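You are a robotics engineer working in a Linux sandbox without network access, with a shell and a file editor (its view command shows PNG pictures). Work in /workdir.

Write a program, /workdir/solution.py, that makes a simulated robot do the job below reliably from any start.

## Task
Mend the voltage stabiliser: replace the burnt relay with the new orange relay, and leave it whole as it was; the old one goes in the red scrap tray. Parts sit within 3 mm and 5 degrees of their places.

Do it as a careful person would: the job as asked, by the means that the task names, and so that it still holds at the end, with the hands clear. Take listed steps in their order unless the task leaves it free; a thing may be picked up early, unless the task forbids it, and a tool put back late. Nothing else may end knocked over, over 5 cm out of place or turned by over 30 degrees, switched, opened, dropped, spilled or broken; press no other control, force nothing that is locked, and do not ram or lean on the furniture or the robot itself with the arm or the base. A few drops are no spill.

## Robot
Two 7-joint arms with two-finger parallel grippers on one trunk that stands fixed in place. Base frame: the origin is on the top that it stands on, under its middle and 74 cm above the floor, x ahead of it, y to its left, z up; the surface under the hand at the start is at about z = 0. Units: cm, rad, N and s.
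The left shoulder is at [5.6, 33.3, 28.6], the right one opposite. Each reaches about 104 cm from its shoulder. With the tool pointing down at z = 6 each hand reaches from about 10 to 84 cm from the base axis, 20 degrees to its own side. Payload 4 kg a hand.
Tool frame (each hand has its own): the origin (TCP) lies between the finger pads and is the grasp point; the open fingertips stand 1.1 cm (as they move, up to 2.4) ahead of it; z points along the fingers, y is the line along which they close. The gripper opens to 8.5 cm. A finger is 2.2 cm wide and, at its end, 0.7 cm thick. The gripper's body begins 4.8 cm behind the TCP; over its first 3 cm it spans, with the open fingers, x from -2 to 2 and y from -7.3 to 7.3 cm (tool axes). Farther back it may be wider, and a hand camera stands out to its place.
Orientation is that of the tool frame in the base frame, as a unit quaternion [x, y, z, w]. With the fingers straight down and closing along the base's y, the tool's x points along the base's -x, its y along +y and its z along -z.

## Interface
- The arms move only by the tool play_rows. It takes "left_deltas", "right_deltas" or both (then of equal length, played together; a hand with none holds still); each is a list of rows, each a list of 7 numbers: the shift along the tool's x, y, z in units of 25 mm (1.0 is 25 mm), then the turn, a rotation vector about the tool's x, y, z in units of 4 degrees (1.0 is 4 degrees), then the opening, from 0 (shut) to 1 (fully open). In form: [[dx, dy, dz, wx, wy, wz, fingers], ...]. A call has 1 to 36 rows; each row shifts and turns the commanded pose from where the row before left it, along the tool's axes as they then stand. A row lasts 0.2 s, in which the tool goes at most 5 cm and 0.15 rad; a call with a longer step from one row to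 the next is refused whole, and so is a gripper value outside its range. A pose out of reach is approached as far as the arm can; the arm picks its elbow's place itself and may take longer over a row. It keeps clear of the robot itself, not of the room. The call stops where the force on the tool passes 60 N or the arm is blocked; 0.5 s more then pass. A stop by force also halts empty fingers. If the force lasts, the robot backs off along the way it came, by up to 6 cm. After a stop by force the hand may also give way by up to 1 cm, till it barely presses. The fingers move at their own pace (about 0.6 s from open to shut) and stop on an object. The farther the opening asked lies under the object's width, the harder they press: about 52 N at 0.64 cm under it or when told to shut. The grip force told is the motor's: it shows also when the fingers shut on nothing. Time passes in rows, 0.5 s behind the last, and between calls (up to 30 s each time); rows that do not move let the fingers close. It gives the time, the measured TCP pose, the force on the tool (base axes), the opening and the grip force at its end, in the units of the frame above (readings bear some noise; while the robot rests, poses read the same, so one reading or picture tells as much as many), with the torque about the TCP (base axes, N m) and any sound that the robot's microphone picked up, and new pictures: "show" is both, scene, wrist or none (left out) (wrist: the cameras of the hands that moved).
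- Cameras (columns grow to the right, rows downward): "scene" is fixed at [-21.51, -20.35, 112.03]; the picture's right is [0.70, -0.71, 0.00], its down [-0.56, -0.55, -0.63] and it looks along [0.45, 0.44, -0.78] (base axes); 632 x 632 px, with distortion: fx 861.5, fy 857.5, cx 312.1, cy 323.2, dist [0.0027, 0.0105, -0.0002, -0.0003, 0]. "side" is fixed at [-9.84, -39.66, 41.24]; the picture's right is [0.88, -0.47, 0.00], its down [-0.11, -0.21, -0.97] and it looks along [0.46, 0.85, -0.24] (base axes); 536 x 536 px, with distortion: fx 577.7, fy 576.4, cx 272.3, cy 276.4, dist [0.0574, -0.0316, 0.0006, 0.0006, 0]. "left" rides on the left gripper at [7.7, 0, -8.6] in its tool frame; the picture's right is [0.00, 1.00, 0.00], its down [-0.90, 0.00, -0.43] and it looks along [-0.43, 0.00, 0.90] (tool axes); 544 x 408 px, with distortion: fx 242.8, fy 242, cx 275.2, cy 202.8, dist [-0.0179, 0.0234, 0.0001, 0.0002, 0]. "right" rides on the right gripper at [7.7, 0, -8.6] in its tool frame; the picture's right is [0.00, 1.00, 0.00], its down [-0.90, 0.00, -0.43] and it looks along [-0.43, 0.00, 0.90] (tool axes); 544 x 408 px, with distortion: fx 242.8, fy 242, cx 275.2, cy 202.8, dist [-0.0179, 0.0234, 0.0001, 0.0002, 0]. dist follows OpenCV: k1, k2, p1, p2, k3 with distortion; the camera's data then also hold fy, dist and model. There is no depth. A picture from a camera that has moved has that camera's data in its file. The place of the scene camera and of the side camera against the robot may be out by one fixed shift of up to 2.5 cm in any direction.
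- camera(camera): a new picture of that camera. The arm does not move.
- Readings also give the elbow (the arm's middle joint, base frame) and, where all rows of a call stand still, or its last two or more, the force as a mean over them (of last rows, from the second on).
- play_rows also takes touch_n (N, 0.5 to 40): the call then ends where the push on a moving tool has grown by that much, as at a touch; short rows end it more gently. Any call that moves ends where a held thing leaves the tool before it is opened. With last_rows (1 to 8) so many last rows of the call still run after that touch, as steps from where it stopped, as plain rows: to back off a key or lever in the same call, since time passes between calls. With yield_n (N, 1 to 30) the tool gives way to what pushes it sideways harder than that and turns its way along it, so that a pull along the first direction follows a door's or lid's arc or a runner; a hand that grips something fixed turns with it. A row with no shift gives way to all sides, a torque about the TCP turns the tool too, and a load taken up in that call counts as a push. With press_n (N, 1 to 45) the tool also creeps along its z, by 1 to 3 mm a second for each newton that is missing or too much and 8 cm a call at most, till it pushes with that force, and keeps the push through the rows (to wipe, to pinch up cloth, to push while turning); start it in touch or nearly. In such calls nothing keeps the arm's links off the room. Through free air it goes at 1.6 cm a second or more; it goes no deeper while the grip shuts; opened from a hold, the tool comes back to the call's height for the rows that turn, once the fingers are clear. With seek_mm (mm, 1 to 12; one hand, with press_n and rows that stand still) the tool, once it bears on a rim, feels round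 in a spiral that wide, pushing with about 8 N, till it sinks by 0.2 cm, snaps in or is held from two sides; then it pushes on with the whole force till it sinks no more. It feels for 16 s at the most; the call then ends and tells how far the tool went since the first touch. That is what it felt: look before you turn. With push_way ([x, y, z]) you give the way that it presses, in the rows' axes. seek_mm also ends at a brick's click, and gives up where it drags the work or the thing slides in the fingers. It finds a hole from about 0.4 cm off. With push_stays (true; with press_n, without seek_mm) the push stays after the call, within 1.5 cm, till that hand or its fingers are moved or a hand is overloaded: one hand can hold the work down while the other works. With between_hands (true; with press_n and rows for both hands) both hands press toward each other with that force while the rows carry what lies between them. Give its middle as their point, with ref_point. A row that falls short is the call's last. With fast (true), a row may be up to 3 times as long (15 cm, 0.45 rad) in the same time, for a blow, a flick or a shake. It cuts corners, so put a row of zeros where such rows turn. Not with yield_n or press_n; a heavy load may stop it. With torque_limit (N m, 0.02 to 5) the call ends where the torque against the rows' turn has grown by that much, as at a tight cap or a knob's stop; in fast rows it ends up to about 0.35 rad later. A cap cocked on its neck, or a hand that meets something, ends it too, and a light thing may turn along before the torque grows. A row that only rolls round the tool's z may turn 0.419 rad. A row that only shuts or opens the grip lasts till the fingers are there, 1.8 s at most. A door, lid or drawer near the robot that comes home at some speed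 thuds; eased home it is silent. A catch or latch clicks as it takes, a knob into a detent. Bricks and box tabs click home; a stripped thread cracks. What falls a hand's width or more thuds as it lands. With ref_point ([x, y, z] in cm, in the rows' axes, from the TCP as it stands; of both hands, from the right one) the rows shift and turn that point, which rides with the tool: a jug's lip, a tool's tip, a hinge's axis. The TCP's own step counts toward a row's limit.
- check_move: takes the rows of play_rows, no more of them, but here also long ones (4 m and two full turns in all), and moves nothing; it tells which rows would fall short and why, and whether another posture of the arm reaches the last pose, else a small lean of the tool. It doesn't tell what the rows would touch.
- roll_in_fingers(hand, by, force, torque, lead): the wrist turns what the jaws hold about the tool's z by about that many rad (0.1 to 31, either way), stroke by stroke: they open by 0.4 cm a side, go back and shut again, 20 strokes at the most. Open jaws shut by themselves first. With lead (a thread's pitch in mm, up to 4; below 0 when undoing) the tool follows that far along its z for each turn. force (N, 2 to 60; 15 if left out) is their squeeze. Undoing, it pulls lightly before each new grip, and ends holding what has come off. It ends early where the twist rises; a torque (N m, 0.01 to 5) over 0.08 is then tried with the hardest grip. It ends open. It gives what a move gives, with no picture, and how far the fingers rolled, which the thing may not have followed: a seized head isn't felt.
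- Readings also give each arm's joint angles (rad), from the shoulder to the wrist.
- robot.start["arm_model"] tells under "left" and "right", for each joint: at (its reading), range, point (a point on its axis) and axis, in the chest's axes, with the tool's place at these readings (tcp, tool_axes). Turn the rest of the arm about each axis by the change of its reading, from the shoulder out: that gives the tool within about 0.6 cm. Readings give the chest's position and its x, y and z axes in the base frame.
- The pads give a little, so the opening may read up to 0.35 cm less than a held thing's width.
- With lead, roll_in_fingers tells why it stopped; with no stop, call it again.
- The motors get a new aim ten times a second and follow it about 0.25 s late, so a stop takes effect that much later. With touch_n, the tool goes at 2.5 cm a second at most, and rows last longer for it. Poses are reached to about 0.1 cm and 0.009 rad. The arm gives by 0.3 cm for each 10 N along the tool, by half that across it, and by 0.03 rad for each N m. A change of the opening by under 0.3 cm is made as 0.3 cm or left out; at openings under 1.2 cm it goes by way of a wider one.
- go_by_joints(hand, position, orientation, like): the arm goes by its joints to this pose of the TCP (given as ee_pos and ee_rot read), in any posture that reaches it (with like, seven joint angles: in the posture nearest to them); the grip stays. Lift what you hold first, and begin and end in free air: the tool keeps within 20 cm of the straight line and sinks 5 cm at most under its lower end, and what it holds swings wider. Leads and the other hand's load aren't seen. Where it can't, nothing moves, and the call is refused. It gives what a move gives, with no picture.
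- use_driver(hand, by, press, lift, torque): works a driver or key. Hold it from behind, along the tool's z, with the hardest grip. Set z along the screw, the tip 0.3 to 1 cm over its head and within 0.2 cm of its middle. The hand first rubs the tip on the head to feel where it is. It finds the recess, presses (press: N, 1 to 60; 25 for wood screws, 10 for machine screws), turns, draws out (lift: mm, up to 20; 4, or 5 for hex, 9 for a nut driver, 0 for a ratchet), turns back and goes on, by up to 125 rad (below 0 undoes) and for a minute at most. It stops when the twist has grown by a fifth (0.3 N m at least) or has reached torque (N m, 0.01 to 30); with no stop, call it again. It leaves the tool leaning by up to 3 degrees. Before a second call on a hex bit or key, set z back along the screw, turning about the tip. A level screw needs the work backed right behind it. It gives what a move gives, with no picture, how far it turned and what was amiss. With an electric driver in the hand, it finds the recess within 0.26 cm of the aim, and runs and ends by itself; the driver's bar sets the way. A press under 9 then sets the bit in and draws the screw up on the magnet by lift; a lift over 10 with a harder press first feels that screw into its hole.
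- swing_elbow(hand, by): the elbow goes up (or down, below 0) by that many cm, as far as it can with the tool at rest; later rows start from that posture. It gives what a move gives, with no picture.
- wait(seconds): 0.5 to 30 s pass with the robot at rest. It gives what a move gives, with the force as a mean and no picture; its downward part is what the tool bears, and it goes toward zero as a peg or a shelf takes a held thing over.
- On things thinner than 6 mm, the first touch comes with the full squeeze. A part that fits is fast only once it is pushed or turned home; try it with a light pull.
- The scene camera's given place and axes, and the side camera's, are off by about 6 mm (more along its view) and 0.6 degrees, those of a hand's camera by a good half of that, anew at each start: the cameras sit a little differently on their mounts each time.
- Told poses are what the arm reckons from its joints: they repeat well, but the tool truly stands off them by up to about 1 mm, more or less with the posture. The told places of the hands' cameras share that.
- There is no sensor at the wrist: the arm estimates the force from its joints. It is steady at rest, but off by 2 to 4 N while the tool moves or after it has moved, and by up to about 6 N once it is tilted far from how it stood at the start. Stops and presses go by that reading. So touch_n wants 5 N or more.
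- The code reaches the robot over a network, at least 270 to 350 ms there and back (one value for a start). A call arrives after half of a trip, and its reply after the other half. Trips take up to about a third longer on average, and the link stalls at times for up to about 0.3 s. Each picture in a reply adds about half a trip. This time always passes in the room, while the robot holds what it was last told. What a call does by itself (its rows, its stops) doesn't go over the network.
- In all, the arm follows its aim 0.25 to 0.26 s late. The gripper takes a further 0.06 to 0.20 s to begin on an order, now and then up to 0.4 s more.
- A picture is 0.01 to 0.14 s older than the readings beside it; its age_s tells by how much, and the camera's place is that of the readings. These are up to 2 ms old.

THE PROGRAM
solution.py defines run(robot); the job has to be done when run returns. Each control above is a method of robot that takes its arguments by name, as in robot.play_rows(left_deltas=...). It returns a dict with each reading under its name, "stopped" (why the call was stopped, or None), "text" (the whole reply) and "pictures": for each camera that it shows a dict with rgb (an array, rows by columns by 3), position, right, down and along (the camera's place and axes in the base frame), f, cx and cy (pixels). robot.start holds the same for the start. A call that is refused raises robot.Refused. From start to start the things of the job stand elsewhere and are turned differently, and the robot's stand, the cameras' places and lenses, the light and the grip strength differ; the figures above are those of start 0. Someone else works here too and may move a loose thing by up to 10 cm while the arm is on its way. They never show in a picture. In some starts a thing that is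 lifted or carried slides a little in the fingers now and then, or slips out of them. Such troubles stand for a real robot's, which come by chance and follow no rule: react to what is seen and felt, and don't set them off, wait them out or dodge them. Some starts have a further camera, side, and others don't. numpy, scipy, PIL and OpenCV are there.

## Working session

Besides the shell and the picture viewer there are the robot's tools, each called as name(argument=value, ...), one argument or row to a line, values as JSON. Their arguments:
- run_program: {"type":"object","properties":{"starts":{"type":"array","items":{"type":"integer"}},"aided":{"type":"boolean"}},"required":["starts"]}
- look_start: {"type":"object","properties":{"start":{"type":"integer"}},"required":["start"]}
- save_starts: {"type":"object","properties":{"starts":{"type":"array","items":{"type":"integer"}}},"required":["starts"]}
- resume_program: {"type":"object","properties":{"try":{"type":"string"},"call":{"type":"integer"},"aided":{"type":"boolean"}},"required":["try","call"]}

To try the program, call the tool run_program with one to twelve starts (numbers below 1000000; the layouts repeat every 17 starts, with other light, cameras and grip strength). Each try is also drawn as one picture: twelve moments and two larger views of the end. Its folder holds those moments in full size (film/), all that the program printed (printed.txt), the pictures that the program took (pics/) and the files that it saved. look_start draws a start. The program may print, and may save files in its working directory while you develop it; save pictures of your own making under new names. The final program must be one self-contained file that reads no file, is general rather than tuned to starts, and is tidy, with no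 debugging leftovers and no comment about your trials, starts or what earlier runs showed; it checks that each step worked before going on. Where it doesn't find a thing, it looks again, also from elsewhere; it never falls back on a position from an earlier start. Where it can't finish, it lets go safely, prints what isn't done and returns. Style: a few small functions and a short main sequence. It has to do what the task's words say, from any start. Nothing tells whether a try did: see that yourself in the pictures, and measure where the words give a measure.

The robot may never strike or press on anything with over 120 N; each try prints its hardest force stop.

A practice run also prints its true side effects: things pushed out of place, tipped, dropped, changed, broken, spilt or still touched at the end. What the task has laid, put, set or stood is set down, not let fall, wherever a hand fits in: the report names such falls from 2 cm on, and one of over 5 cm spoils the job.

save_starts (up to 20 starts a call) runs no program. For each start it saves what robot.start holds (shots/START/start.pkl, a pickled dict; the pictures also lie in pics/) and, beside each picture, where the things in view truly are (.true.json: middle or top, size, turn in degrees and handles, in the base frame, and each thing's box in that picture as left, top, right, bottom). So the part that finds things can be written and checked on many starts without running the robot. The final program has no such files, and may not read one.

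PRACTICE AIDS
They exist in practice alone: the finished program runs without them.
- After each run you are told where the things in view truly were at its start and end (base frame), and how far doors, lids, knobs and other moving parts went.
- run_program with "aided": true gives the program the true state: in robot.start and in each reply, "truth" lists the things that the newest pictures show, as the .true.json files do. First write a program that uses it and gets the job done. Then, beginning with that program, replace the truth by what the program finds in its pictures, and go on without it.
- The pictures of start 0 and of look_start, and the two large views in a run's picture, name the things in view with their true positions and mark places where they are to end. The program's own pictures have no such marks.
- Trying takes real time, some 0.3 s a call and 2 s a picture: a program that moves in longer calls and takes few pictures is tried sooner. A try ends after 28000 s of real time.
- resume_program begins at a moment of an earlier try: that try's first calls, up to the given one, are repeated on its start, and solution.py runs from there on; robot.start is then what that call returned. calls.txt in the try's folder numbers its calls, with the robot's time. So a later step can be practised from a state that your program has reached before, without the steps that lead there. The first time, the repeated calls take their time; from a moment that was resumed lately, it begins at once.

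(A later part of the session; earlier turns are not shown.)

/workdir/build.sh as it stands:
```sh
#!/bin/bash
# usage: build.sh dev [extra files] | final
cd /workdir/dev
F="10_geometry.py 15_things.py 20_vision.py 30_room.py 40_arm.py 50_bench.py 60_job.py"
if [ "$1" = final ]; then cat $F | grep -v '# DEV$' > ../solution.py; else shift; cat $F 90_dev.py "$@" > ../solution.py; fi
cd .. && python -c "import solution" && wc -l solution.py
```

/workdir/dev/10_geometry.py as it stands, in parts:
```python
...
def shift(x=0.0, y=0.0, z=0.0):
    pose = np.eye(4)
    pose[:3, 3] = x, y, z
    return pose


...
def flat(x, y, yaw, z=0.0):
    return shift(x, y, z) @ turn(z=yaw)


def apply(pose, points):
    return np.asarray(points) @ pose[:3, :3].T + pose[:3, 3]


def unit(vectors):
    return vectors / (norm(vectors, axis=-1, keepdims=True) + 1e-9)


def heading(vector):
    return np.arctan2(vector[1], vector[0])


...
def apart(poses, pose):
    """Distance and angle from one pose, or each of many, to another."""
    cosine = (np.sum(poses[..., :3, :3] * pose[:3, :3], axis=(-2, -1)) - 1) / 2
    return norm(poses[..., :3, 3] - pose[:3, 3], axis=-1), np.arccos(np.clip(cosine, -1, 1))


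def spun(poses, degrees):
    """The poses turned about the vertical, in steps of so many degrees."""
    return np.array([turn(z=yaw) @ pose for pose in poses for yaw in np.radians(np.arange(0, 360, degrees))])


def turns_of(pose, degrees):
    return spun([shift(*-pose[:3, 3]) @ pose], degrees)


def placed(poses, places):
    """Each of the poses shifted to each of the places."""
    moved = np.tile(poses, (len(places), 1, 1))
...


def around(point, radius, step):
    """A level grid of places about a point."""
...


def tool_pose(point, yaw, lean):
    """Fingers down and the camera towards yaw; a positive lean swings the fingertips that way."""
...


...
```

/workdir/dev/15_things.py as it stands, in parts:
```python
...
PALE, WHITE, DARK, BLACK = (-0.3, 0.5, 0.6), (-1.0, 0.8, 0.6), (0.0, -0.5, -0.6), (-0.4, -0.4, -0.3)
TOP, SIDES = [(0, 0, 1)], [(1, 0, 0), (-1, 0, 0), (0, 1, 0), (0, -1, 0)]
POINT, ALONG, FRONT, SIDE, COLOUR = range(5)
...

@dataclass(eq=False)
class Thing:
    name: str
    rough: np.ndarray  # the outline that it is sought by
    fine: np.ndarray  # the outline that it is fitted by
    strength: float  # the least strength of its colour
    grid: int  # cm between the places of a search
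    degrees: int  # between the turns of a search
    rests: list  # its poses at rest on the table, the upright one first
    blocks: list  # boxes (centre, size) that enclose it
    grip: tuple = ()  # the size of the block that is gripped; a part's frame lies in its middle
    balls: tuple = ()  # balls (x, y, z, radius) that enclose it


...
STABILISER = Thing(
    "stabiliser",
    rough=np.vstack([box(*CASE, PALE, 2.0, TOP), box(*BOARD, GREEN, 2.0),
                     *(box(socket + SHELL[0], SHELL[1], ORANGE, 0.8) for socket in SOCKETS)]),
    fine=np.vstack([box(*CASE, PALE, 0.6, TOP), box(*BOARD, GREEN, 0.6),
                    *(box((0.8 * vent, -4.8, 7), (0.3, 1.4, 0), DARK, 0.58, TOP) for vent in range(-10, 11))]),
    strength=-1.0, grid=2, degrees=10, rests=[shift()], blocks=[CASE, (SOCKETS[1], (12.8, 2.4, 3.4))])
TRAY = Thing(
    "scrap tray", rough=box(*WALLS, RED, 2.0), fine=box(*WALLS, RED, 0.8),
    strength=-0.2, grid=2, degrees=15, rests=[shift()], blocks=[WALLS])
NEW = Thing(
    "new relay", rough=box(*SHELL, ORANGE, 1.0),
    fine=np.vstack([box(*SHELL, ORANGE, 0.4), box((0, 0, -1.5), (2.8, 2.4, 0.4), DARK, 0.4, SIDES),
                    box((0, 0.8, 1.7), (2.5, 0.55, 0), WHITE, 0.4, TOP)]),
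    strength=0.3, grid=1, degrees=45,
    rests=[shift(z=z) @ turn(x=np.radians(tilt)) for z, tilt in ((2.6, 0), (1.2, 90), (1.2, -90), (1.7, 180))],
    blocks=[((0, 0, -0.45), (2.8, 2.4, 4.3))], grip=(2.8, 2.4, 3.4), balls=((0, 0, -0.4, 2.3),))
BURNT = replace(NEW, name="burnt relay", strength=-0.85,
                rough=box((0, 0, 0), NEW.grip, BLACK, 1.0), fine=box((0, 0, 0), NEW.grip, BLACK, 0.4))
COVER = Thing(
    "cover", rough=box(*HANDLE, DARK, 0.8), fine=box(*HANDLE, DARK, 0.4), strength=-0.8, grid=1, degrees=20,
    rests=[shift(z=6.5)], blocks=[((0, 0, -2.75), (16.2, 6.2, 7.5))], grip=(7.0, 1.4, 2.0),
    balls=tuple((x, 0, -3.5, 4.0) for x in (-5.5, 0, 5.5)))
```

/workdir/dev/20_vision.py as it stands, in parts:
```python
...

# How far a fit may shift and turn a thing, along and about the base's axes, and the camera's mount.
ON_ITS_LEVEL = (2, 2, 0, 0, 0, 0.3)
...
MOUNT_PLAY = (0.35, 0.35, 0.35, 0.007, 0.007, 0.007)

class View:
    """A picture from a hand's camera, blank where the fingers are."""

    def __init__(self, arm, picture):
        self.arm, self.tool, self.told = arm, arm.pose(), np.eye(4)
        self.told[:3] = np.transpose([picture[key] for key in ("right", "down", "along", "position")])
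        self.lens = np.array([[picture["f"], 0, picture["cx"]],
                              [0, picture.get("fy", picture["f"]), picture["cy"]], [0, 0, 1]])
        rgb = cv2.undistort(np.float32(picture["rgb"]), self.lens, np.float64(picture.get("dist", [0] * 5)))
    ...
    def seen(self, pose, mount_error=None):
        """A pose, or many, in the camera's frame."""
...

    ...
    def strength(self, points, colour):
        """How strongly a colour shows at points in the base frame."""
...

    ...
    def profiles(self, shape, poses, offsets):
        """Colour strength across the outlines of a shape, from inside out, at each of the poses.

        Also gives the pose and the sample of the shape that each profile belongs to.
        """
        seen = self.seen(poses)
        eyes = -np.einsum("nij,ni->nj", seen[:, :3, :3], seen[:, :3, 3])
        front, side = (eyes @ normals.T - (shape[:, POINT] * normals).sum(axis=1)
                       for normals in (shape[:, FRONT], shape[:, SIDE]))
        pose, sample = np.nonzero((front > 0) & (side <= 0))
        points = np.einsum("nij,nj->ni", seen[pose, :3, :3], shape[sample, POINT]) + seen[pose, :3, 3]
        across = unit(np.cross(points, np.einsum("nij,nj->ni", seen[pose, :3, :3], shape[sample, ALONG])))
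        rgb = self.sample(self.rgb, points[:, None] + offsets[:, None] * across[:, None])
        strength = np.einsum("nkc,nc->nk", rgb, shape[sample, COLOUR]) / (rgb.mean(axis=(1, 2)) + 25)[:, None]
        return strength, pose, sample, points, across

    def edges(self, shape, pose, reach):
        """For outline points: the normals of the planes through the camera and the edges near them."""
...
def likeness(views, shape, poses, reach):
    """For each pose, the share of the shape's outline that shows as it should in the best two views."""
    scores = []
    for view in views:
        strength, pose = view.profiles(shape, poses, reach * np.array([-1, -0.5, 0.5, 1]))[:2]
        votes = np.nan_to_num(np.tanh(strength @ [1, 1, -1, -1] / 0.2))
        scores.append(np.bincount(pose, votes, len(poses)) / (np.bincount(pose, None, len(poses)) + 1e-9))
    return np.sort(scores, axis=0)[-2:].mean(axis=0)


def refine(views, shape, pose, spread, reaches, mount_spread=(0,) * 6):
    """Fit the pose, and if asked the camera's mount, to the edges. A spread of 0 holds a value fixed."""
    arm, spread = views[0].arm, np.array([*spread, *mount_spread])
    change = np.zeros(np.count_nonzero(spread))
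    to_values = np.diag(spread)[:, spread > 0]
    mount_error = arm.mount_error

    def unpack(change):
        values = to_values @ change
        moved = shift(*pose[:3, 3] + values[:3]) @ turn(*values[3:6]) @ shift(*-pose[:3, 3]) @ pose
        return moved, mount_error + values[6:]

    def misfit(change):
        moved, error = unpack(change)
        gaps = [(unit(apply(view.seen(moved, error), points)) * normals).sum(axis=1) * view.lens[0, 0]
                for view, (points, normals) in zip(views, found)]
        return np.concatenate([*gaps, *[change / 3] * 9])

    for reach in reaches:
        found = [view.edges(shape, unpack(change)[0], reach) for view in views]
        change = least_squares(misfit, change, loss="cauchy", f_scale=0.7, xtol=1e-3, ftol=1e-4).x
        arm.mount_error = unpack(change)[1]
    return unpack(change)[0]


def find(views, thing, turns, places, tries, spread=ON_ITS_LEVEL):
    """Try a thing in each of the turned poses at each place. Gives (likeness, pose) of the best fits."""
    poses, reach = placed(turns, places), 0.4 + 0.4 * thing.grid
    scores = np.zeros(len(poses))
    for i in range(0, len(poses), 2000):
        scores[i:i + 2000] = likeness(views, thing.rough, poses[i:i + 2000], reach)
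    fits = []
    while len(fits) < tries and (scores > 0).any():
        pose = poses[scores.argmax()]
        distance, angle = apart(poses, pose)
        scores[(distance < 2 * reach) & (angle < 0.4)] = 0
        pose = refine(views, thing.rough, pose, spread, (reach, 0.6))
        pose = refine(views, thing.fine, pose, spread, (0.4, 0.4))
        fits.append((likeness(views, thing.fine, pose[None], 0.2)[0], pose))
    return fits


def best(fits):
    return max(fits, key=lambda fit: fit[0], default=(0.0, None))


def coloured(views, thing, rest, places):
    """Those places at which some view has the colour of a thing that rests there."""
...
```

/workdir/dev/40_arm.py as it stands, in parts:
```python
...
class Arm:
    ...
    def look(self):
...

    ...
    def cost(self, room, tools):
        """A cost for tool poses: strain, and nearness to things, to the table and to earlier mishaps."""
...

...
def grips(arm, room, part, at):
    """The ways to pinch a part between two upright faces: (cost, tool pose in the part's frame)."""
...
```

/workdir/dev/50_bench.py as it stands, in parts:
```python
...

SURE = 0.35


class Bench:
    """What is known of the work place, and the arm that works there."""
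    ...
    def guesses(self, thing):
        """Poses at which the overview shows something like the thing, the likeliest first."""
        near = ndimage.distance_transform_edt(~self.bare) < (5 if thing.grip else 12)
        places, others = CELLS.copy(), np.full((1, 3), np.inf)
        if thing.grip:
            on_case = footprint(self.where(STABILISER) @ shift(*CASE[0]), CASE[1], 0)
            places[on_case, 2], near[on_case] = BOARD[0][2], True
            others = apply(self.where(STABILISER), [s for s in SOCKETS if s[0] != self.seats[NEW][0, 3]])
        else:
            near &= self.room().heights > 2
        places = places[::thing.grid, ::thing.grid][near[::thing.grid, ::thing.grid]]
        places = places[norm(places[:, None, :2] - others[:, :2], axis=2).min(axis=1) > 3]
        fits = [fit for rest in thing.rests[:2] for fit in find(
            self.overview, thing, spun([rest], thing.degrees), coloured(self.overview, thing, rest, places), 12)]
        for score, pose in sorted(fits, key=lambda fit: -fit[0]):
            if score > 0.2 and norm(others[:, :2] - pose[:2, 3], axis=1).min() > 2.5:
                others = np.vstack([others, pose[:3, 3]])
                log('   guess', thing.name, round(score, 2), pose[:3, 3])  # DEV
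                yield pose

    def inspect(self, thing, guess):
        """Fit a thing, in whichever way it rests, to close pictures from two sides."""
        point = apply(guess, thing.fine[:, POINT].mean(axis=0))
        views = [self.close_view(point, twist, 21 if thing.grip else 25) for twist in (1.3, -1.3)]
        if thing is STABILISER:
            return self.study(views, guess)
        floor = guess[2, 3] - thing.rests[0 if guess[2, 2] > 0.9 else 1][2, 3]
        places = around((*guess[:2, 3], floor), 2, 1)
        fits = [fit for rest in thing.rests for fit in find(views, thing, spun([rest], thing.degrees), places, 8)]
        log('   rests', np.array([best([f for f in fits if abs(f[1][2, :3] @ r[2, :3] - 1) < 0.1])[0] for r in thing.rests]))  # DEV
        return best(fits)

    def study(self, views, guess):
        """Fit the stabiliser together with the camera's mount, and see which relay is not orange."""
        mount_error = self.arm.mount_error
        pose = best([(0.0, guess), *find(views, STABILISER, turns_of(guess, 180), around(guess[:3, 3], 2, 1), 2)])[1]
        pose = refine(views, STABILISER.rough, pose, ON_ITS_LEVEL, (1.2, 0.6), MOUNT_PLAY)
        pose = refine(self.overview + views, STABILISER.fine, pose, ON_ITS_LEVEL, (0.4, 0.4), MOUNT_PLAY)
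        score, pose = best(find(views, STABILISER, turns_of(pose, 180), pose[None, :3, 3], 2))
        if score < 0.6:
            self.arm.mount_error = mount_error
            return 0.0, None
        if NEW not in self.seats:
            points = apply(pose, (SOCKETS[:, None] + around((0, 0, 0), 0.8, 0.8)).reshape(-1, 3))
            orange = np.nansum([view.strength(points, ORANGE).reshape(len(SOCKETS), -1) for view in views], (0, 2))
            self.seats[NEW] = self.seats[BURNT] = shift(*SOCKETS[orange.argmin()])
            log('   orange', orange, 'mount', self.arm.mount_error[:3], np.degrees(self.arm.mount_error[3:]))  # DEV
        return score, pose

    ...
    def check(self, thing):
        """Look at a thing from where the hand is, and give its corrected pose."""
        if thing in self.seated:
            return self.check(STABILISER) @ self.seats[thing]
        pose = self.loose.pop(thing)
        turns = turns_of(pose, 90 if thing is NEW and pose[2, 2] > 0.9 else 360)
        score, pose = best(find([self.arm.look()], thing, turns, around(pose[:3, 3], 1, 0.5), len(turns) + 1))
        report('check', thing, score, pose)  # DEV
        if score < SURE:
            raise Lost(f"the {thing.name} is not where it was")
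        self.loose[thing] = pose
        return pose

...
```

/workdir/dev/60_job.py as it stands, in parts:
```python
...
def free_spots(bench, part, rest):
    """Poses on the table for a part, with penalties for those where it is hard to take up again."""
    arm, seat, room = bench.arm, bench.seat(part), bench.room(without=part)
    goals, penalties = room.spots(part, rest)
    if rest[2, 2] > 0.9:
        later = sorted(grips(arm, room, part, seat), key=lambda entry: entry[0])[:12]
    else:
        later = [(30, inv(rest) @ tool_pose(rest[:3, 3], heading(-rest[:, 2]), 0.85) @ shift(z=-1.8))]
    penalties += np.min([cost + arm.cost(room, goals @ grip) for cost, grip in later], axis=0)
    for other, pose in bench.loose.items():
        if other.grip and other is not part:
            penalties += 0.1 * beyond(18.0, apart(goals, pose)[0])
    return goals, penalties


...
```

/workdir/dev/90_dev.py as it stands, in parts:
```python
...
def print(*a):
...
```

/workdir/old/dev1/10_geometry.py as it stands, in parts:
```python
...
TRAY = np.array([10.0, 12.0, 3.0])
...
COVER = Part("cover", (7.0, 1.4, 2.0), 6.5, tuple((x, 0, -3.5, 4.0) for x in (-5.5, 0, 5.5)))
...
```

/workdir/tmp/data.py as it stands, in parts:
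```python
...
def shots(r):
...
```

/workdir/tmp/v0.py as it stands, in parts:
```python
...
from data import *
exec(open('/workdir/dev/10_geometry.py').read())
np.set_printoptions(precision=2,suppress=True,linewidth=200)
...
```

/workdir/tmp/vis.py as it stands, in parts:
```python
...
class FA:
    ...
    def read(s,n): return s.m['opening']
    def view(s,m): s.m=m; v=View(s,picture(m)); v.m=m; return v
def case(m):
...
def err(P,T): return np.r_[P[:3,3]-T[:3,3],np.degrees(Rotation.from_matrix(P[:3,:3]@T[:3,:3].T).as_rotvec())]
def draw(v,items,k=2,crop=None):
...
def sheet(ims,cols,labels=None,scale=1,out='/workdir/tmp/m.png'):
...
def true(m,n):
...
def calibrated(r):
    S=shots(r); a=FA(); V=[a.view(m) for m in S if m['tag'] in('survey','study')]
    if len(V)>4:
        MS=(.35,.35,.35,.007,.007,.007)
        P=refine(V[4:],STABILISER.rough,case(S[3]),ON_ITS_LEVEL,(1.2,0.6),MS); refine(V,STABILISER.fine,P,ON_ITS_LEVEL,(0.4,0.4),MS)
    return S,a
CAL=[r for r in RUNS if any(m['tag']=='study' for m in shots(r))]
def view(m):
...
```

View /workdir/tmp/m.png

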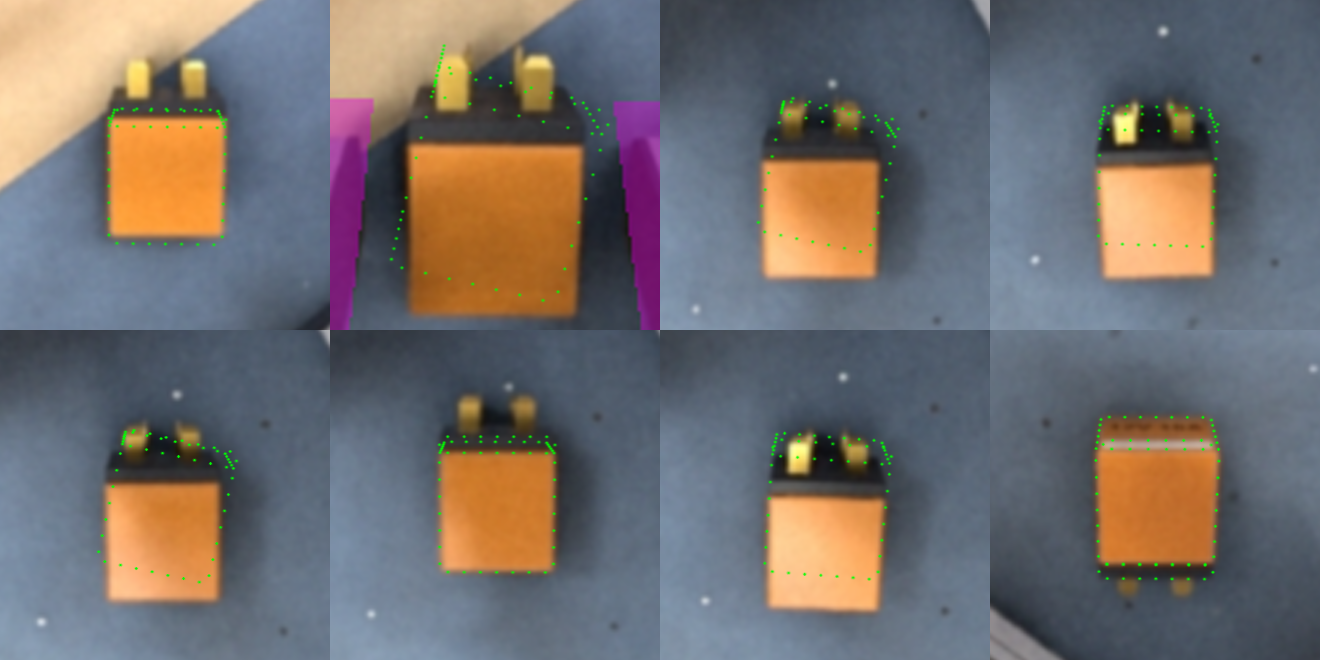

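```bash
cd /workdir && python - <<'EOF'
t=open('dev/15_things.py').read()
a=t.index('TOP, SIDES'); b=t.index('@dataclass')
t=t[:a]+'''TOP, BOTTOM, SIDES = [(0, 0, 1)], [(0, 0, -1)], [(1, 0, 0), (-1, 0, 0), (0, 1, 0), (0, -1, 0)]
POINT, ALONG, FRONT, SIDE, COLOUR = range(5)


def box(centre, size, colour, spacing, faces=TOP + SIDES):
    """Samples along the edges that can outline the coloured faces of a box.

    A sample holds its point, the way along the edge, the normal of a coloured face, that of the face
    beside it if that is coloured too, and the colour.
    """
    samples = []
    for front, out in product(faces, TOP + BOTTOM + SIDES):
        along = np.cross(front, out)
        length = np.abs(along) @ size
        count = round(length / spacing)
        for i in range(count):
            point = centre + np.add(front, out) * size / 2 + along * length * ((i + 0.5) / count - 0.5)
            samples.append([point, along, front, out if out in faces else (0, 0, 0), colour])
    return np.array(samples)


'''+t[b:]
t=t.replace("DARK, 0.4, SIDES)","DARK, 0.4, BOTTOM + SIDES)")
t=t.replace('''BURNT = replace(NEW, name="burnt relay", strength=-0.85,
                rough=box((0, 0, 0), NEW.grip, BLACK, 1.0), fine=box((0, 0, 0), NEW.grip, BLACK, 0.4))''','''BURNT = replace(
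    NEW, name="burnt relay", strength=-0.85, rough=box((0, 0, 0), NEW.grip, BLACK, 1.0, TOP + BOTTOM + SIDES),
    fine=box((0, 0, 0), NEW.grip, BLACK, 0.4, TOP + BOTTOM + SIDES))''')
open('dev/15_things.py','w').write(t)
v=open('dev/20_vision.py').read()
v=v.replace('''        front, side = (eyes @ normals.T - (shape[:, POINT] * normals).sum(axis=1)
                       for normals in (shape[:, FRONT], shape[:, SIDE]))
        pose, sample = np.nonzero((front > 0) & (side <= 0))
''','''        along, front, side = (eyes @ shape[:, way].T - (shape[:, POINT] * shape[:, way]).sum(axis=1)
                              for way in (ALONG, FRONT, SIDE))
        pose, sample = np.nonzero((front > 0) & (side <= 0) & (np.abs(along) < 0.9 * norm(eyes, axis=1)[:, None]))
''')
open('dev/20_vision.py','w').write(v)
j=open('dev/60_job.py').read()
j=j.replace('''        later = sorted(grips(arm, room, part, seat), key=lambda entry: entry[0])[:12]
    else:
        later = [(30, inv(rest) @ tool_pose(rest[:3, 3], heading(-rest[:, 2]), 0.85) @ shift(z=-1.8))]
    penalties += np.min([cost + arm.cost(room, goals @ grip) for cost, grip in later], axis=0)
''','''        later = sorted(grips(arm, room, part, seat), key=lambda entry: entry[0])[:12]
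        penalties += np.min([cost - later[0][0] + arm.cost(room, goals @ grip) for cost, grip in later], axis=0)
    else:
        grip = inv(rest) @ tool_pose(rest[:3, 3], heading(-rest[:, 2]), 0.85) @ shift(z=-1.8)
        penalties += 20 + arm.cost(room, goals @ grip)
''')
open('dev/60_job.py','w').write(j)
EOF
cd tmp && cat > t.py <<'EOF'
from vis import *
S=shots('018_start35'); E={'check':[],'confirm':[]}
for m in S[10:]:
    k=m['tag'].split()[0]
    if k not in E: continue
    v=view(m); T=true(m,'orange relay')
    s,P=best(find([v],NEW,turns_of(T,360),around(T[:3,3]+(0.2,-0.1,0),1,0.5),2))
    E[k].append([s,*err(P,T)[[0,1,5]],likeness([v],NEW.fine,T[None],0.4)[0]])
for k,e in E.items(): e=np.array(e); print(k,len(e),e.min(0),e.max(0),e.std(0))
E={}
for r in CAL:
    S,a=calibrated(r)
    for m in S:
        if m['tag'] in('pick new relay','down new relay'):
            v=a.view(m); T=true(m,'orange relay'); up=T[2,2]>0.9
            F=find([v],NEW,turns_of(T,90 if up else 360),around(T[:3,3]+(0.2,-0.1,0),1,0.5),5 if up else 2); s,P=best(F)
            w=best([f for f in F if apart(f[1],T)[1]>0.5])[0]
            e=best(find([v],NEW,turns_of(T,360),around(T[:3,3]+m['tool'][:3,0]*(5,5,0),1,0.5),2))[0]
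            E.setdefault((m['tag'],up),[]).append([s,*err(P,T)[[0,1,5]],likeness([v],NEW.fine,T[None],0.4)[0],w,e])
for k,e in E.items(): e=np.array(e); print(k,len(e),e.min(0),e.max(0),e.std(0))
EOF
python t.py
```

```text
check 45 [ 0.86 -0.08 -0.07 -0.7   0.73] [0.99 0.07 0.09 0.66 0.97] [0.03 0.04 0.04 0.32 0.05]
confirm 23 [ 0.2  -1.24 -1.38 -3.57  0.71] [ 1.    1.17  1.87 18.53  0.98] [0.18 0.36 0.49 3.86 0.07]
('pick new relay', np.False_) 16 [ 0.44 -0.17 -0.19 -0.5   0.43  0.    0.01] [1.   0.14 0.14 3.33 0.99 0.   0.29] [0.14 0.08 0.08 0.85 0.13 0.   0.06]
('pick new relay', np.True_) 7 [   0.46   -0.83   -0.65 -179.74    0.56    0.29   -0.01] [  0.87   0.29   0.53 179.82   0.62   0.54   0.17] [  0.14   0.33   0.33 116.7    0.02   0.08   0.07]
('down new relay', np.False_) 2 [ 0.7  -0.1   0.   -0.5   0.7   0.    0.07] [ 0.74 -0.03  0.04  0.09  0.74  0.    0.21] [0.02 0.04 0.02 0.3  0.02 0.   0.07]
('down new relay', np.True_) 1 [  0.41  -0.81   0.1  179.64   0.58   0.41   0.04] [  0.41  -0.81   0.1  179.64   0.58   0.41   0.04] [0. 0. 0. 0. 0. 0. 0.]
```

```bash
cd /workdir && python - <<'EOF'
v=open('dev/20_vision.py').read()
v=v.replace('''        votes = np.nan_to_num(np.tanh(strength @ [1, 1, -1, -1] / 0.2))
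''','''        votes = np.nan_to_num(np.tanh((strength - strength[:, ::-1])[:, :2] / 0.1).mean(axis=1))
''')
a=v.index('def find('); b=v.index('def best(')
v=v[:a]+'''def match(views, thing, pose):
    """Fit a thing from a pose near its own. Gives the likeness and the pose."""
    pose = refine(views, thing.rough, pose, (0.4 + 0.4 * thing.grid, 0.6))
    pose = refine(views, thing.fine, pose, (0.4, 0.4))
    return likeness(views, thing.fine, pose[None], 0.2)[0], pose


def find(views, thing, rest, places, tries):
    """Try a thing in every turn of its resting pose at each place, and match the best few."""
    poses, reach = placed(spun([rest], thing.degrees), places), 0.4 + 0.4 * thing.grid
    scores, fits = np.zeros(len(poses)), []
    for i in range(0, len(poses), 2000):
        scores[i:i + 2000] = likeness(views, thing.rough, poses[i:i + 2000], reach)
    while len(fits) < tries and (scores > 0).any():
        fits.append(match(views, thing, poses[scores.argmax()]))
        distance, angle = apart(poses, poses[scores.argmax()])
        scores[(distance < 2 * reach) & (angle < 0.4)] = 0
    return fits


'''+v[b:]
a=v.index('def refine('); b=v.index('def match(')
v=v[:a]+'''def refine(views, shape, pose, reaches, calibrate=False):
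    """Shift and turn a pose on its level, and if asked the camera's mount, to fit the edges."""
    arm, mount_error = views[0].arm, views[0].arm.mount_error
    change = np.zeros(9 if calibrate else 3)

    def unpack(change):
        x, y, yaw, *mount = np.pad(change, (0, 9 - len(change))) * PLAY
        return flat(*pose[:2, 3] + (x, y), yaw) @ shift(*-pose[:2, 3]) @ pose, mount_error + mount

    def misfit(change):
        moved, error = unpack(change)
        gaps = [(unit(apply(view.seen(moved, error), points)) * normals).sum(axis=1) * view.lens[0, 0]
                for view, (points, normals) in zip(views, found)]
        return np.concatenate([*gaps, *[change / 3] * 9])

    for reach in reaches:
        found = [view.edges(shape, unpack(change)[0], reach) for view in views]
        change = least_squares(misfit, change, loss="cauchy", f_scale=0.7, xtol=1e-3, ftol=1e-4).x
        arm.mount_error = unpack(change)[1]
    return unpack(change)[0]


'''+v[b:]
a=v.index('# How far a fit'); b=v.index('class View')
v=v[:a]+'''# How far a fit tends to move a thing (x, y, yaw) and the camera's mount (three shifts, three turns).
PLAY = (2, 2, 0.3, 0.35, 0.35, 0.35, 0.007, 0.007, 0.007)


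'''+v[b:]
open('dev/20_vision.py','w').write(v)
g=open('dev/10_geometry.py').read()
g=g.replace('''def turns_of(pose, degrees):
    return spun([shift(*-pose[:3, 3]) @ pose], degrees)
''','''def spun_in_place(pose, degrees):
    return shift(*pose[:3, 3]) @ spun([shift(*-pose[:3, 3]) @ pose], degrees)
''')
open('dev/10_geometry.py','w').write(g)
b=open('dev/50_bench.py').read()
b=b.replace('''        fits = [fit for rest in thing.rests[:2] for fit in find(
            self.overview, thing, spun([rest], thing.degrees), coloured(self.overview, thing, rest, places), 12)]
''','''        fits = [fit for rest in thing.rests[:2]
                for fit in find(self.overview, thing, rest, coloured(self.overview, thing, rest, places), 12)]
''')
b=b.replace("find(views, thing, spun([rest], thing.degrees), places, 8)","find(views, thing, rest, places, 8)")
b=b.replace("pose = best([(0.0, guess), *find(views, STABILISER, turns_of(guess, 180), around(guess[:3, 3], 2, 1), 2)])[1]\n        pose = refine(views, STABILISER.rough, pose, ON_ITS_LEVEL, (1.2, 0.6), MOUNT_PLAY)","pose = refine(views, STABILISER.rough, guess, (1.2, 0.6), calibrate=True)")
b=b.replace("pose, ON_ITS_LEVEL, (0.4, 0.4), MOUNT_PLAY)","pose, (0.4, 0.4), calibrate=True)")
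b=b.replace("best(find(views, STABILISER, turns_of(pose, 180), pose[None, :3, 3], 2))","best(match(views, STABILISER, guess) for guess in spun_in_place(pose, 180))")
b=b.replace('''        pose = self.loose.pop(thing)
        turns = turns_of(pose, 90 if thing is NEW and pose[2, 2] > 0.9 else 360)
        score, pose = best(find([self.arm.look()], thing, turns, around(pose[:3, 3], 1, 0.5), len(turns) + 1))
''','''        pose, views = self.loose.pop(thing), [self.arm.look()]
        turns = spun_in_place(pose, 90 if thing is NEW and pose[2, 2] > 0.9 else 360)
        score, pose = best(match(views, thing, guess) for guess in placed(turns, around((0, 0, 0), 0.7, 0.7)))
''')
open('dev/50_bench.py','w').write(b)
s=open('tmp/vis.py').read()
s=s.replace("P=refine(V[4:],STABILISER.rough,case(S[3]),ON_ITS_LEVEL,(1.2,0.6),MS); refine(V,STABILISER.fine,P,ON_ITS_LEVEL,(0.4,0.4),MS)","P=refine(V[4:],STABILISER.rough,case(S[3]),(1.2,0.6),True); refine(V,STABILISER.fine,P,(0.4,0.4),True)")
open('tmp/vis.py','w').write(s)
EOF
cd tmp && cat > t.py <<'EOF'
from vis import *
E={}; t=time.time()
for r in CAL:
    S,a=calibrated(r)
    for m in S:
        for tag,th,n in (('new relay',NEW,'orange relay'),('cover',COVER,'clear cover'),('cover',STABILISER,'v'),('burnt relay',STABILISER,'v'),('carry new relay',STABILISER,'v'),('carry cover',STABILISER,'v'),('carry burnt relay',TRAY,'red scrap tray')):
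          if m['tag'] in('pick '+tag,'down '+tag,tag):
            T=case(m) if n=='v' else true(m,n); up=T[2,2]>0.9 and th is NEW
            if norm(T[:2,3]-m['tool'][:2,3])>5: continue
            v=a.view(m)
            F=[match([v],th,g) for g in placed(spun_in_place(T,90 if up else 360),around((0.2,-0.1,0),.7,.7))]; s,P=best(F)
            w=best([f for f in F if apart(f[1],T)[1]>0.5])[0]
            X=shift(*m['tool'][:3,0]*(5,5,0)+m['tool'][:3,1]*2)@T
            e=best(match([v],th,g) for g in placed(X[None],around((0,0,0),.7,.7)))[0]
            E.setdefault((m['tag'],th.name,up),[]).append([s,*err(P,T)[[0,1,5]],likeness([v],th.fine,T[None],0.4)[0],s-w,e,likeness([v],th.fine,X[None],0.4)[0]])
print('like ex ey eyaw confirm margin empty confirm_empty')
for k,e in E.items(): e=np.array(e); print(k,len(e),'\n   ',e.min(0),e.max(0))
print(time.time()-t)
EOF
python t.py
```

```text
like ex ey eyaw confirm margin empty confirm_empty
('pick cover', 'cover', False) 13 
    [ 0.81 -0.11 -0.26 -0.5   0.55  0.81  0.23  0.06] [1.   0.07 0.24 0.81 1.   1.   0.6  0.37]
('pick cover', 'stabiliser', False) 9 
    [ 0.82 -0.1  -0.04 -0.52  0.56  0.82  0.02 -0.02] [0.93 0.05 0.07 0.58 0.72 0.93 0.55 0.06]
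('pick burnt relay', 'stabiliser', False) 9 
    [ 0.87 -0.08 -0.07 -0.41  0.64  0.87  0.02  0.  ] [0.96 0.05 0.09 0.53 0.73 0.96 0.58 0.11]
('carry burnt relay', 'scrap tray', False) 9 
    [ 0.68 -0.23 -0.29 -0.26  0.66  0.68  0.14 -0.15] [0.82 0.17 0.05 0.18 0.82 0.82 0.34 0.19]
('pick new relay', 'new relay', np.False_) 16 
    [ 0.43 -0.17 -0.19 -0.49  0.41  0.33 -0.02 -0.2 ] [0.99 0.13 0.14 1.87 0.98 0.99 0.25 0.02]
('pick new relay', 'new relay', True) 7 
    [ 0.62 -0.16 -0.12 -0.69  0.54  0.24  0.01 -0.03] [0.86 0.01 0.1  0.51 0.63 0.37 0.11 0.04]
('carry new relay', 'stabiliser', False) 7 
    [ 0.59 -0.09 -0.07 -0.67  0.49  0.59  0.09  0.06] [ 0.71 -0.    0.07  0.57  0.53  0.71  0.52  0.13]
('carry cover', 'stabiliser', False) 4 
    [ 0.63 -0.12 -0.06 -0.42  0.5   0.63  0.09  0.01] [ 0.79 -0.02  0.06  0.65  0.61  0.79  0.51  0.13]
('down new relay', 'new relay', np.False_) 2 
    [ 0.69 -0.1  -0.   -0.51  0.7   0.69  0.17 -0.05] [ 0.73 -0.03  0.04 -0.    0.73  0.73  0.2  -0.01]
('down cover', 'cover', False) 2 
    [ 0.92 -0.09 -0.34 -0.59  0.68  0.92  0.3   0.31] [ 1.    0.02 -0.32 -0.    0.96  1.    0.37  0.5 ]
('down cover', 'stabiliser', False) 1 
    [ 0.65 -0.09 -0.02 -0.48  0.45  0.65  0.52  0.09] [ 0.65 -0.09 -0.02 -0.48  0.45  0.65  0.52  0.09]
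('down burnt relay', 'stabiliser', False) 1 
    [ 0.55 -0.08 -0.03 -0.4   0.36  0.55  0.08  0.05] [ 0.55 -0.08 -0.03 -0.4   0.36  0.55  0.08  0.05]
('down new relay', 'new relay', True) 1 
    [ 0.73 -0.13  0.11 -0.58  0.65  0.24  0.07  0.02] [ 0.73 -0.13  0.11 -0.58  0.65  0.24  0.07  0.02]
39.9773313999176
```

```bash
cd /workdir && python - <<'EOF'
t=open('dev/15_things.py').read()
t=t.replace('''    grid: int ''','''    sure: float  # the least likeness at which it counts as seen
    grid: int ''')
t=t.replace("strength=-1.0, grid=2, degrees=10, rests=[shift()], blocks","strength=-1.0, sure=0.4, grid=2, degrees=10, rests=[shift()], blocks")
t=t.replace("strength=-0.2, grid","strength=-0.2, sure=0.45, grid").replace("strength=0.3, grid","strength=0.3, sure=0.33, grid").replace("strength=-0.8, grid=1, degrees=20,\n    rests=[shift(z=6.5)],","strength=-0.8, sure=0.6,\n    grid=1, degrees=20, rests=[shift(z=6.5)],")
open('dev/15_things.py','w').write(t)
b=open('dev/50_bench.py').read()
b=b.replace("SURE = 0.35\n\n\n","").replace("SURE","thing.sure")
open('dev/50_bench.py','w').write(b)
EOF
./build.sh dev
```

```text
948 solution.py
```

run_program(
  starts=[35],
  aided=true,
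)

```text
start 35: the program ran to its end; ended at 393 s after 173 calls; force stops 0; side effects: none; picture: runs/019_start35/film.png
truly, at the start (base frame, cm): voltage stabiliser middle [36.0, 22.4, 3.9], turned -84.0 degrees; orange relay middle [35.5, 27.3, 9.1], turned 96.0 degrees; orange relay middle [36.6, 17.4, 9.1], turned 96.0 degrees; orange relay middle [22.7, 26.2, 1.2], turned 53.0 degrees; clear cover middle [36.0, 22.4, 10.8], turned -84.0 degrees; burnt relay middle [36.0, 22.4, 9.1], turned 96.0 degrees; red scrap tray top [28.3, 40.0, 0.4], turned 90.0 degrees; leaflet middle [55.2, 16.5, 13.3], turned -88.0 degrees; relay block middle [26.8, 4.0, 0.8], turned -90.0 degrees; orange pack cover middle [46.3, -15.5, 6.6], turned -90.0 degrees; yellow banana plug middle [40.7, 58.2, 0.6], turned 90.0 degrees; cell holder middle [36.3, -15.5, 0.9], turned -90.0 degrees; red scrap tray middle [28.3, 40.0, 1.5], turned -90.0 degrees; yellow banana plug middle [40.7, 63.4, 0.6], turned 90.0 degrees; cell holder middle [26.8, -15.5, 0.9], turned -90.0 degrees; yellow banana lead middle [28.5, 60.8, 0.3]
truly, at the end (base frame, cm): voltage stabiliser middle [35.9, 22.4, 3.9], turned -83.0 degrees; orange relay middle [28.4, 40.0, 2.6], turned 90.0 degrees; orange relay middle [36.5, 17.4, 9.1], turned 97.0 degrees; orange relay middle [35.3, 27.4, 9.1], turned 97.0 degrees; clear cover middle [35.9, 22.4, 10.8], turned -83.0 degrees; burnt relay middle [35.9, 22.4, 9.1], turned 97.0 degrees; red scrap tray top [28.3, 40.0, 0.4], turned 90.0 degrees; leaflet middle [55.2, 16.5, 13.3], turned -88.0 degrees; red scrap tray middle [28.3, 40.0, 1.5], turned -90.0 degrees; relay block middle [26.8, 4.0, 0.8], turned -90.0 degrees; teal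 cell middle [31.6, -45.8, 3.8], turned -60.0 degrees; teal cell middle [27.0, -45.8, 3.8], turned 160.0 degrees; teal cell middle [31.6, -50.0, 3.8], turned 80.0 degrees; teal cell middle [27.0, -50.0, 3.8], turned 90.0 degrees; teal cell middle [31.6, -54.2, 3.8], turned 10.0 degrees; blue spacer middle [37.3, -32.5, 1.5], turned 90.0 degrees
Trouble: the new relay did not snap in.
```

```bash
cd /workdir && head -90 runs/019_start35/log.txt
```

```text
== look_around stabiliser t 0.0 cpu 1
   guess stabiliser 0.75 [35.93 22.    0.  ]
   orange [-0.37 -4.56 -4.77] mount [-0.38 -0.05 -0.18] [-0.08 -0.11 -0.23]
inspect #5 stabiliser 0.91 [36.01 22.37  0.  ] err [ 0.01 -0.03  0.  ] yaw -179.6 tilt 0/0
   guess scrap tray 0.9 [28.28 39.99  0.  ]
   rests [0.97]
inspect #7 scrap tray 0.97 [28.4  40.08  0.  ] err [0.1  0.08 0.  ] yaw 0.2 tilt 0/0
   guess new relay 0.73 [23.13 25.9   1.2 ]
   rests [0.29 0.8  0.78 0.3 ]
inspect #9 new relay 0.8 [23.08 25.98  1.2 ] err [0.03 0.04 0.  ] yaw 0.1 tilt 90/90
== stand_up new relay t 76.3 cpu 15
   grip? 39.0 [18.89 -0.4   2.85  2.89  0.26] [40.   4.   1.2] [44.79 -0.72  2.85  1.76  0.26]
check #10 new relay 0.91 [23.06 25.97  1.2 ] err [0.01 0.02 0.  ] yaw 0.5 tilt 90/90
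confirm #11 new relay 0.98 [23.06 25.97  1.2 ] err [0.01 0.02 0.  ] yaw 0.5 tilt 90/90
   set [-0.02 -0.06  0.06]
check #12 new relay 0.87 [39.96  3.97  1.2 ] err [-0.02 -0.06  0.  ] yaw -0.4 tilt 90/90
   grip? 7.1 [44.92 -0.73  2.74  1.77  0.79] [16.   4.   2.6] [32.16 -1.25  3.77 -0.32 -0.79]
check #13 new relay 0.78 [39.97  4.    1.2 ] err [-0.01 -0.03  0.  ] yaw -0.6 tilt 90/90
confirm #14 new relay 0.76 [39.97  4.    1.2 ] err [-0.01 -0.03  0.  ] yaw -0.6 tilt 90/90
   set [ 0.06  0.03 -0.01]
check #15 new relay 0.88 [16.08  4.13  2.6 ] err [-0.02  0.13 -0.03] yaw -0.2 tilt 0/0
== take_off cover t 155.6 cpu 25
   grip? 3.3 [31.85 -0.34 15.22 -1.12  0.  ] [ 10.  -12.    6.5] [45.2  -1.48  8.22 -0.61  0.  ]
check #16 stabiliser 0.94 [36.02 22.37  0.  ] err [ 0.02 -0.03  0.  ] yaw -179.6 tilt 0/0
confirm #17 stabiliser 0.49 [36.02 22.37  0.  ] err [ 0.02 -0.03  0.  ] yaw -179.6 tilt 0/0
   set [ 0.01 -0.06  0.06]
check #18 cover 1.0 [  9.96 -12.16   6.5 ] err [-0.04 -0.06  0.  ] yaw -179.9 tilt 0/0
== scrap burnt relay t 190.4 cpu 26
   grip? 13.3 [29.93 -0.18 11.15 -1.28  0.17] [28.4  40.08  3.  ] [23.59  0.32  4.65 -1.88  0.17]
check #19 stabiliser 0.89 [36.02 22.37  0.  ] err [ 0.02 -0.03  0.  ] yaw -179.6 tilt 0/0
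confirm #20 stabiliser 0.46 [36.02 22.37  0.  ] err [ 0.02 -0.03  0.  ] yaw -179.6 tilt 0/0
   held #21 burnt relay 0 [28.39 40.08  8.97] err [-7.51 17.68 -0.56] yaw -6.9 tilt 0/0
check #21 scrap tray 0.63 [28.38 40.02  0.  ] err [0.08 0.02 0.  ] yaw 0.3 tilt 0/0
   set [0.05 0.01 0.01]
check #22 scrap tray 0.99 [28.25 40.03  0.  ] err [-0.05  0.03  0.  ] yaw 0.2 tilt 0/0
== fit new relay t 223.0 cpu 28
   grip? 10.1 [30.6  -1.23  4.28  1.23  0.  ] [35.47 27.33  9.5 ] [30.02 -0.19 11.18 -1.27  0.  ]
check #23 new relay 0.72 [16.07  4.02  2.6 ] err [-0.03  0.02 -0.03] yaw 0.1 tilt 0/0
confirm #24 new relay 0.7 [16.07  4.02  2.6 ] err [-0.03  0.02 -0.03] yaw 0.1 tilt 0/0
   held #25 new relay 0 [35.46 27.23 15.5 ] err [-0.04  0.03  0.07] yaw -0.5 tilt 0/0
check #25 stabiliser 0.73 [36.02 21.62  0.  ] err [ 0.12 -0.78  0.  ] yaw 179.9 tilt 0/0
   held #26 new relay 0 [35.47 26.59 11.66] err [-0.03  0.09  0.03] yaw -0.4 tilt 0/0
confirm #26 stabiliser 0.47 [36.02 21.62  0.  ] err [ 0.12 -0.78  0.  ] yaw 179.9 tilt 0/0
   touch [-0.05 -0.05  0.94] ['']
   NO SNAP [ 0.03 -0.05  0.91] ['', '']
   pressed [0.11 0.07 0.87] ['', '', '', '', '', '', '']
   eased [0.13 0.05 0.87] [-2.9, 0.4, 9.5]
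!! Trouble: the new relay did not snap in.
   set [-0.03 -0.05 -0.05]
check #27 new relay 0.74 [36.01  3.97  2.6 ] err [ 0.01  0.07 -0.03] yaw -0.4 tilt 0/0
   grip? 9.5 [41.77 -0.77  4.28  2.59  0.  ] [35.42 26.58  9.5 ] [30.12 -0.22 11.18  1.91  0.  ]
check #28 new relay 0.87 [35.97  3.89  2.6 ] err [-0.03 -0.01 -0.03] yaw 0.3 tilt 0/0
confirm #29 new relay 0.72 [35.97  3.89  2.6 ] err [-0.03 -0.01 -0.03] yaw 0.3 tilt 0/0
   held #30 new relay 0 [35.42 26.47 15.58] err [ 0.02 -0.03  0.05] yaw 0.3 tilt 0/0
check #30 stabiliser 0.44 [35.88 22.4   0.  ] err [-0.02 -0.    0.  ] yaw 179.6 tilt 0/0
   held #31 new relay 0 [35.31 27.44 11.68] err [0.   0.04 0.05] yaw 0.3 tilt 0/0
confirm #31 stabiliser 0.24 [35.88 22.4   0.  ] err [-0.02 -0.    0.  ] yaw 179.6 tilt 0/0
   touch [ 0.04 -0.01  0.63] ['']
   pressed [ 0.01 -0.   -0.04] ['', 'snap']
   eased [ 0.01 -0.01 -0.04] [-0.6, 0.2, 5.8]
seated #32 new relay 0.67 [35.31 27.36  9.5 ] err [  6.91 -12.64   6.47] yaw 6.6 tilt 0/0
== fit cover t 346.3 cpu 33
   grip? 3.3 [45.36 -1.48  8.22 -0.61  0.  ] [35.88 22.4  13.5 ] [31.72 -0.34 15.22 -1.11  0.  ]
check #33 cover 1.0 [  9.95 -12.16   6.5 ] err [-0.05 -0.06  0.  ] yaw 180.0 tilt 0/0
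confirm #34 cover 1.0 [  9.95 -12.16   6.5 ] err [-0.05 -0.06  0.  ] yaw 180.0 tilt 0/0
   held #35 cover 0 [35.69 22.5  19.29] err [-0.03 -0.1   0.09] yaw 179.6 tilt 0/0
check #35 stabiliser 0.76 [35.94 22.38  0.  ] err [ 0.04 -0.02  0.  ] yaw 180.0 tilt 0/0
   held #36 cover 0 [35.98 22.3  15.7 ] err [-0.02 -0.11  0.1 ] yaw -179.9 tilt 0/0
confirm #36 stabiliser 0.54 [35.94 22.38  0.  ] err [ 0.04 -0.02  0.  ] yaw 180.0 tilt 0/0
   touch [ 0.02 -0.06  0.15] ['']
   pressed [ 0.01 -0.09  0.03] ['', 'snap']
   eased [ 0.01 -0.09  0.03] [-3.6, -1.5, 9.1]
seated #37 cover 0.64 [35.94 22.38 13.5 ] err [ 0.04 -0.02  0.  ] yaw 180.0 tilt 0/0
```

```bash
cd /workdir/tmp && cat > t.py <<'EOF'
from vis import *
S=shots('019_start35'); ims=[]
for i in (4,5,25,26,30,31):
    m=S[i]; v=view(m); T=case(m)
    F=[match([v],STABILISER,g) for g in placed(T[None],around((0,0,0),.7,.7))]
    print(i,[(round(float(s),2),round(float(P[1,3]-T[1,3]),2)) for s,P in F], likeness([v],STABILISER.fine,refine([v],STABILISER.fine,T,(0.4,0.4))[None],0.2))
    ims.append(draw(v,[(STABILISER.fine,T)] if i>5 else [],1))
sheet(ims,3)
EOF
python t.py
```

```text
4 [(0.1, -0.39), (0.28, -0.36), (0.7, 0.49), (0.92, -0.3), (0.92, -0.3), (0.92, -0.3), (0.92, -0.3), (0.92, -0.3), (0.92, -0.3)] [0.92]
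5 [(0.88, 0.06), (0.89, 0.06), (0.88, 0.06), (0.88, 0.06), (0.88, 0.06), (0.88, 0.06), (0.28, 0.17), (0.28, 0.17), (0.29, 0.17)] [0.17]
25 [(0.72, 0.02), (0.72, 0.02), (0.72, 0.02), (0.72, 0.02), (0.72, 0.02), (0.72, 0.02), (0.73, -0.78), (0.72, 0.02), (0.72, 0.02)] [0.72]
26 [(0.63, 0.03), (0.63, 0.03), (0.63, 0.03), (0.63, 0.03), (0.63, 0.03), (0.63, 0.03), (0.62, -0.77), (0.63, 0.03), (0.63, 0.03)] [0.63]
30 [(0.44, -0.0), (0.44, -0.0), (0.39, 0.7), (0.44, -0.0), (0.44, -0.0), (0.39, 0.7), (0.44, -0.0), (0.44, -0.0), (0.39, 0.7)] [0.44]
31 [(0.32, 0.0), (0.32, 0.0), (0.32, 0.83), (0.2, -0.83), (0.32, 0.0), (0.25, 1.55), (0.2, -0.83), (0.32, 0.0), (0.32, 0.82)] [0.32]
```

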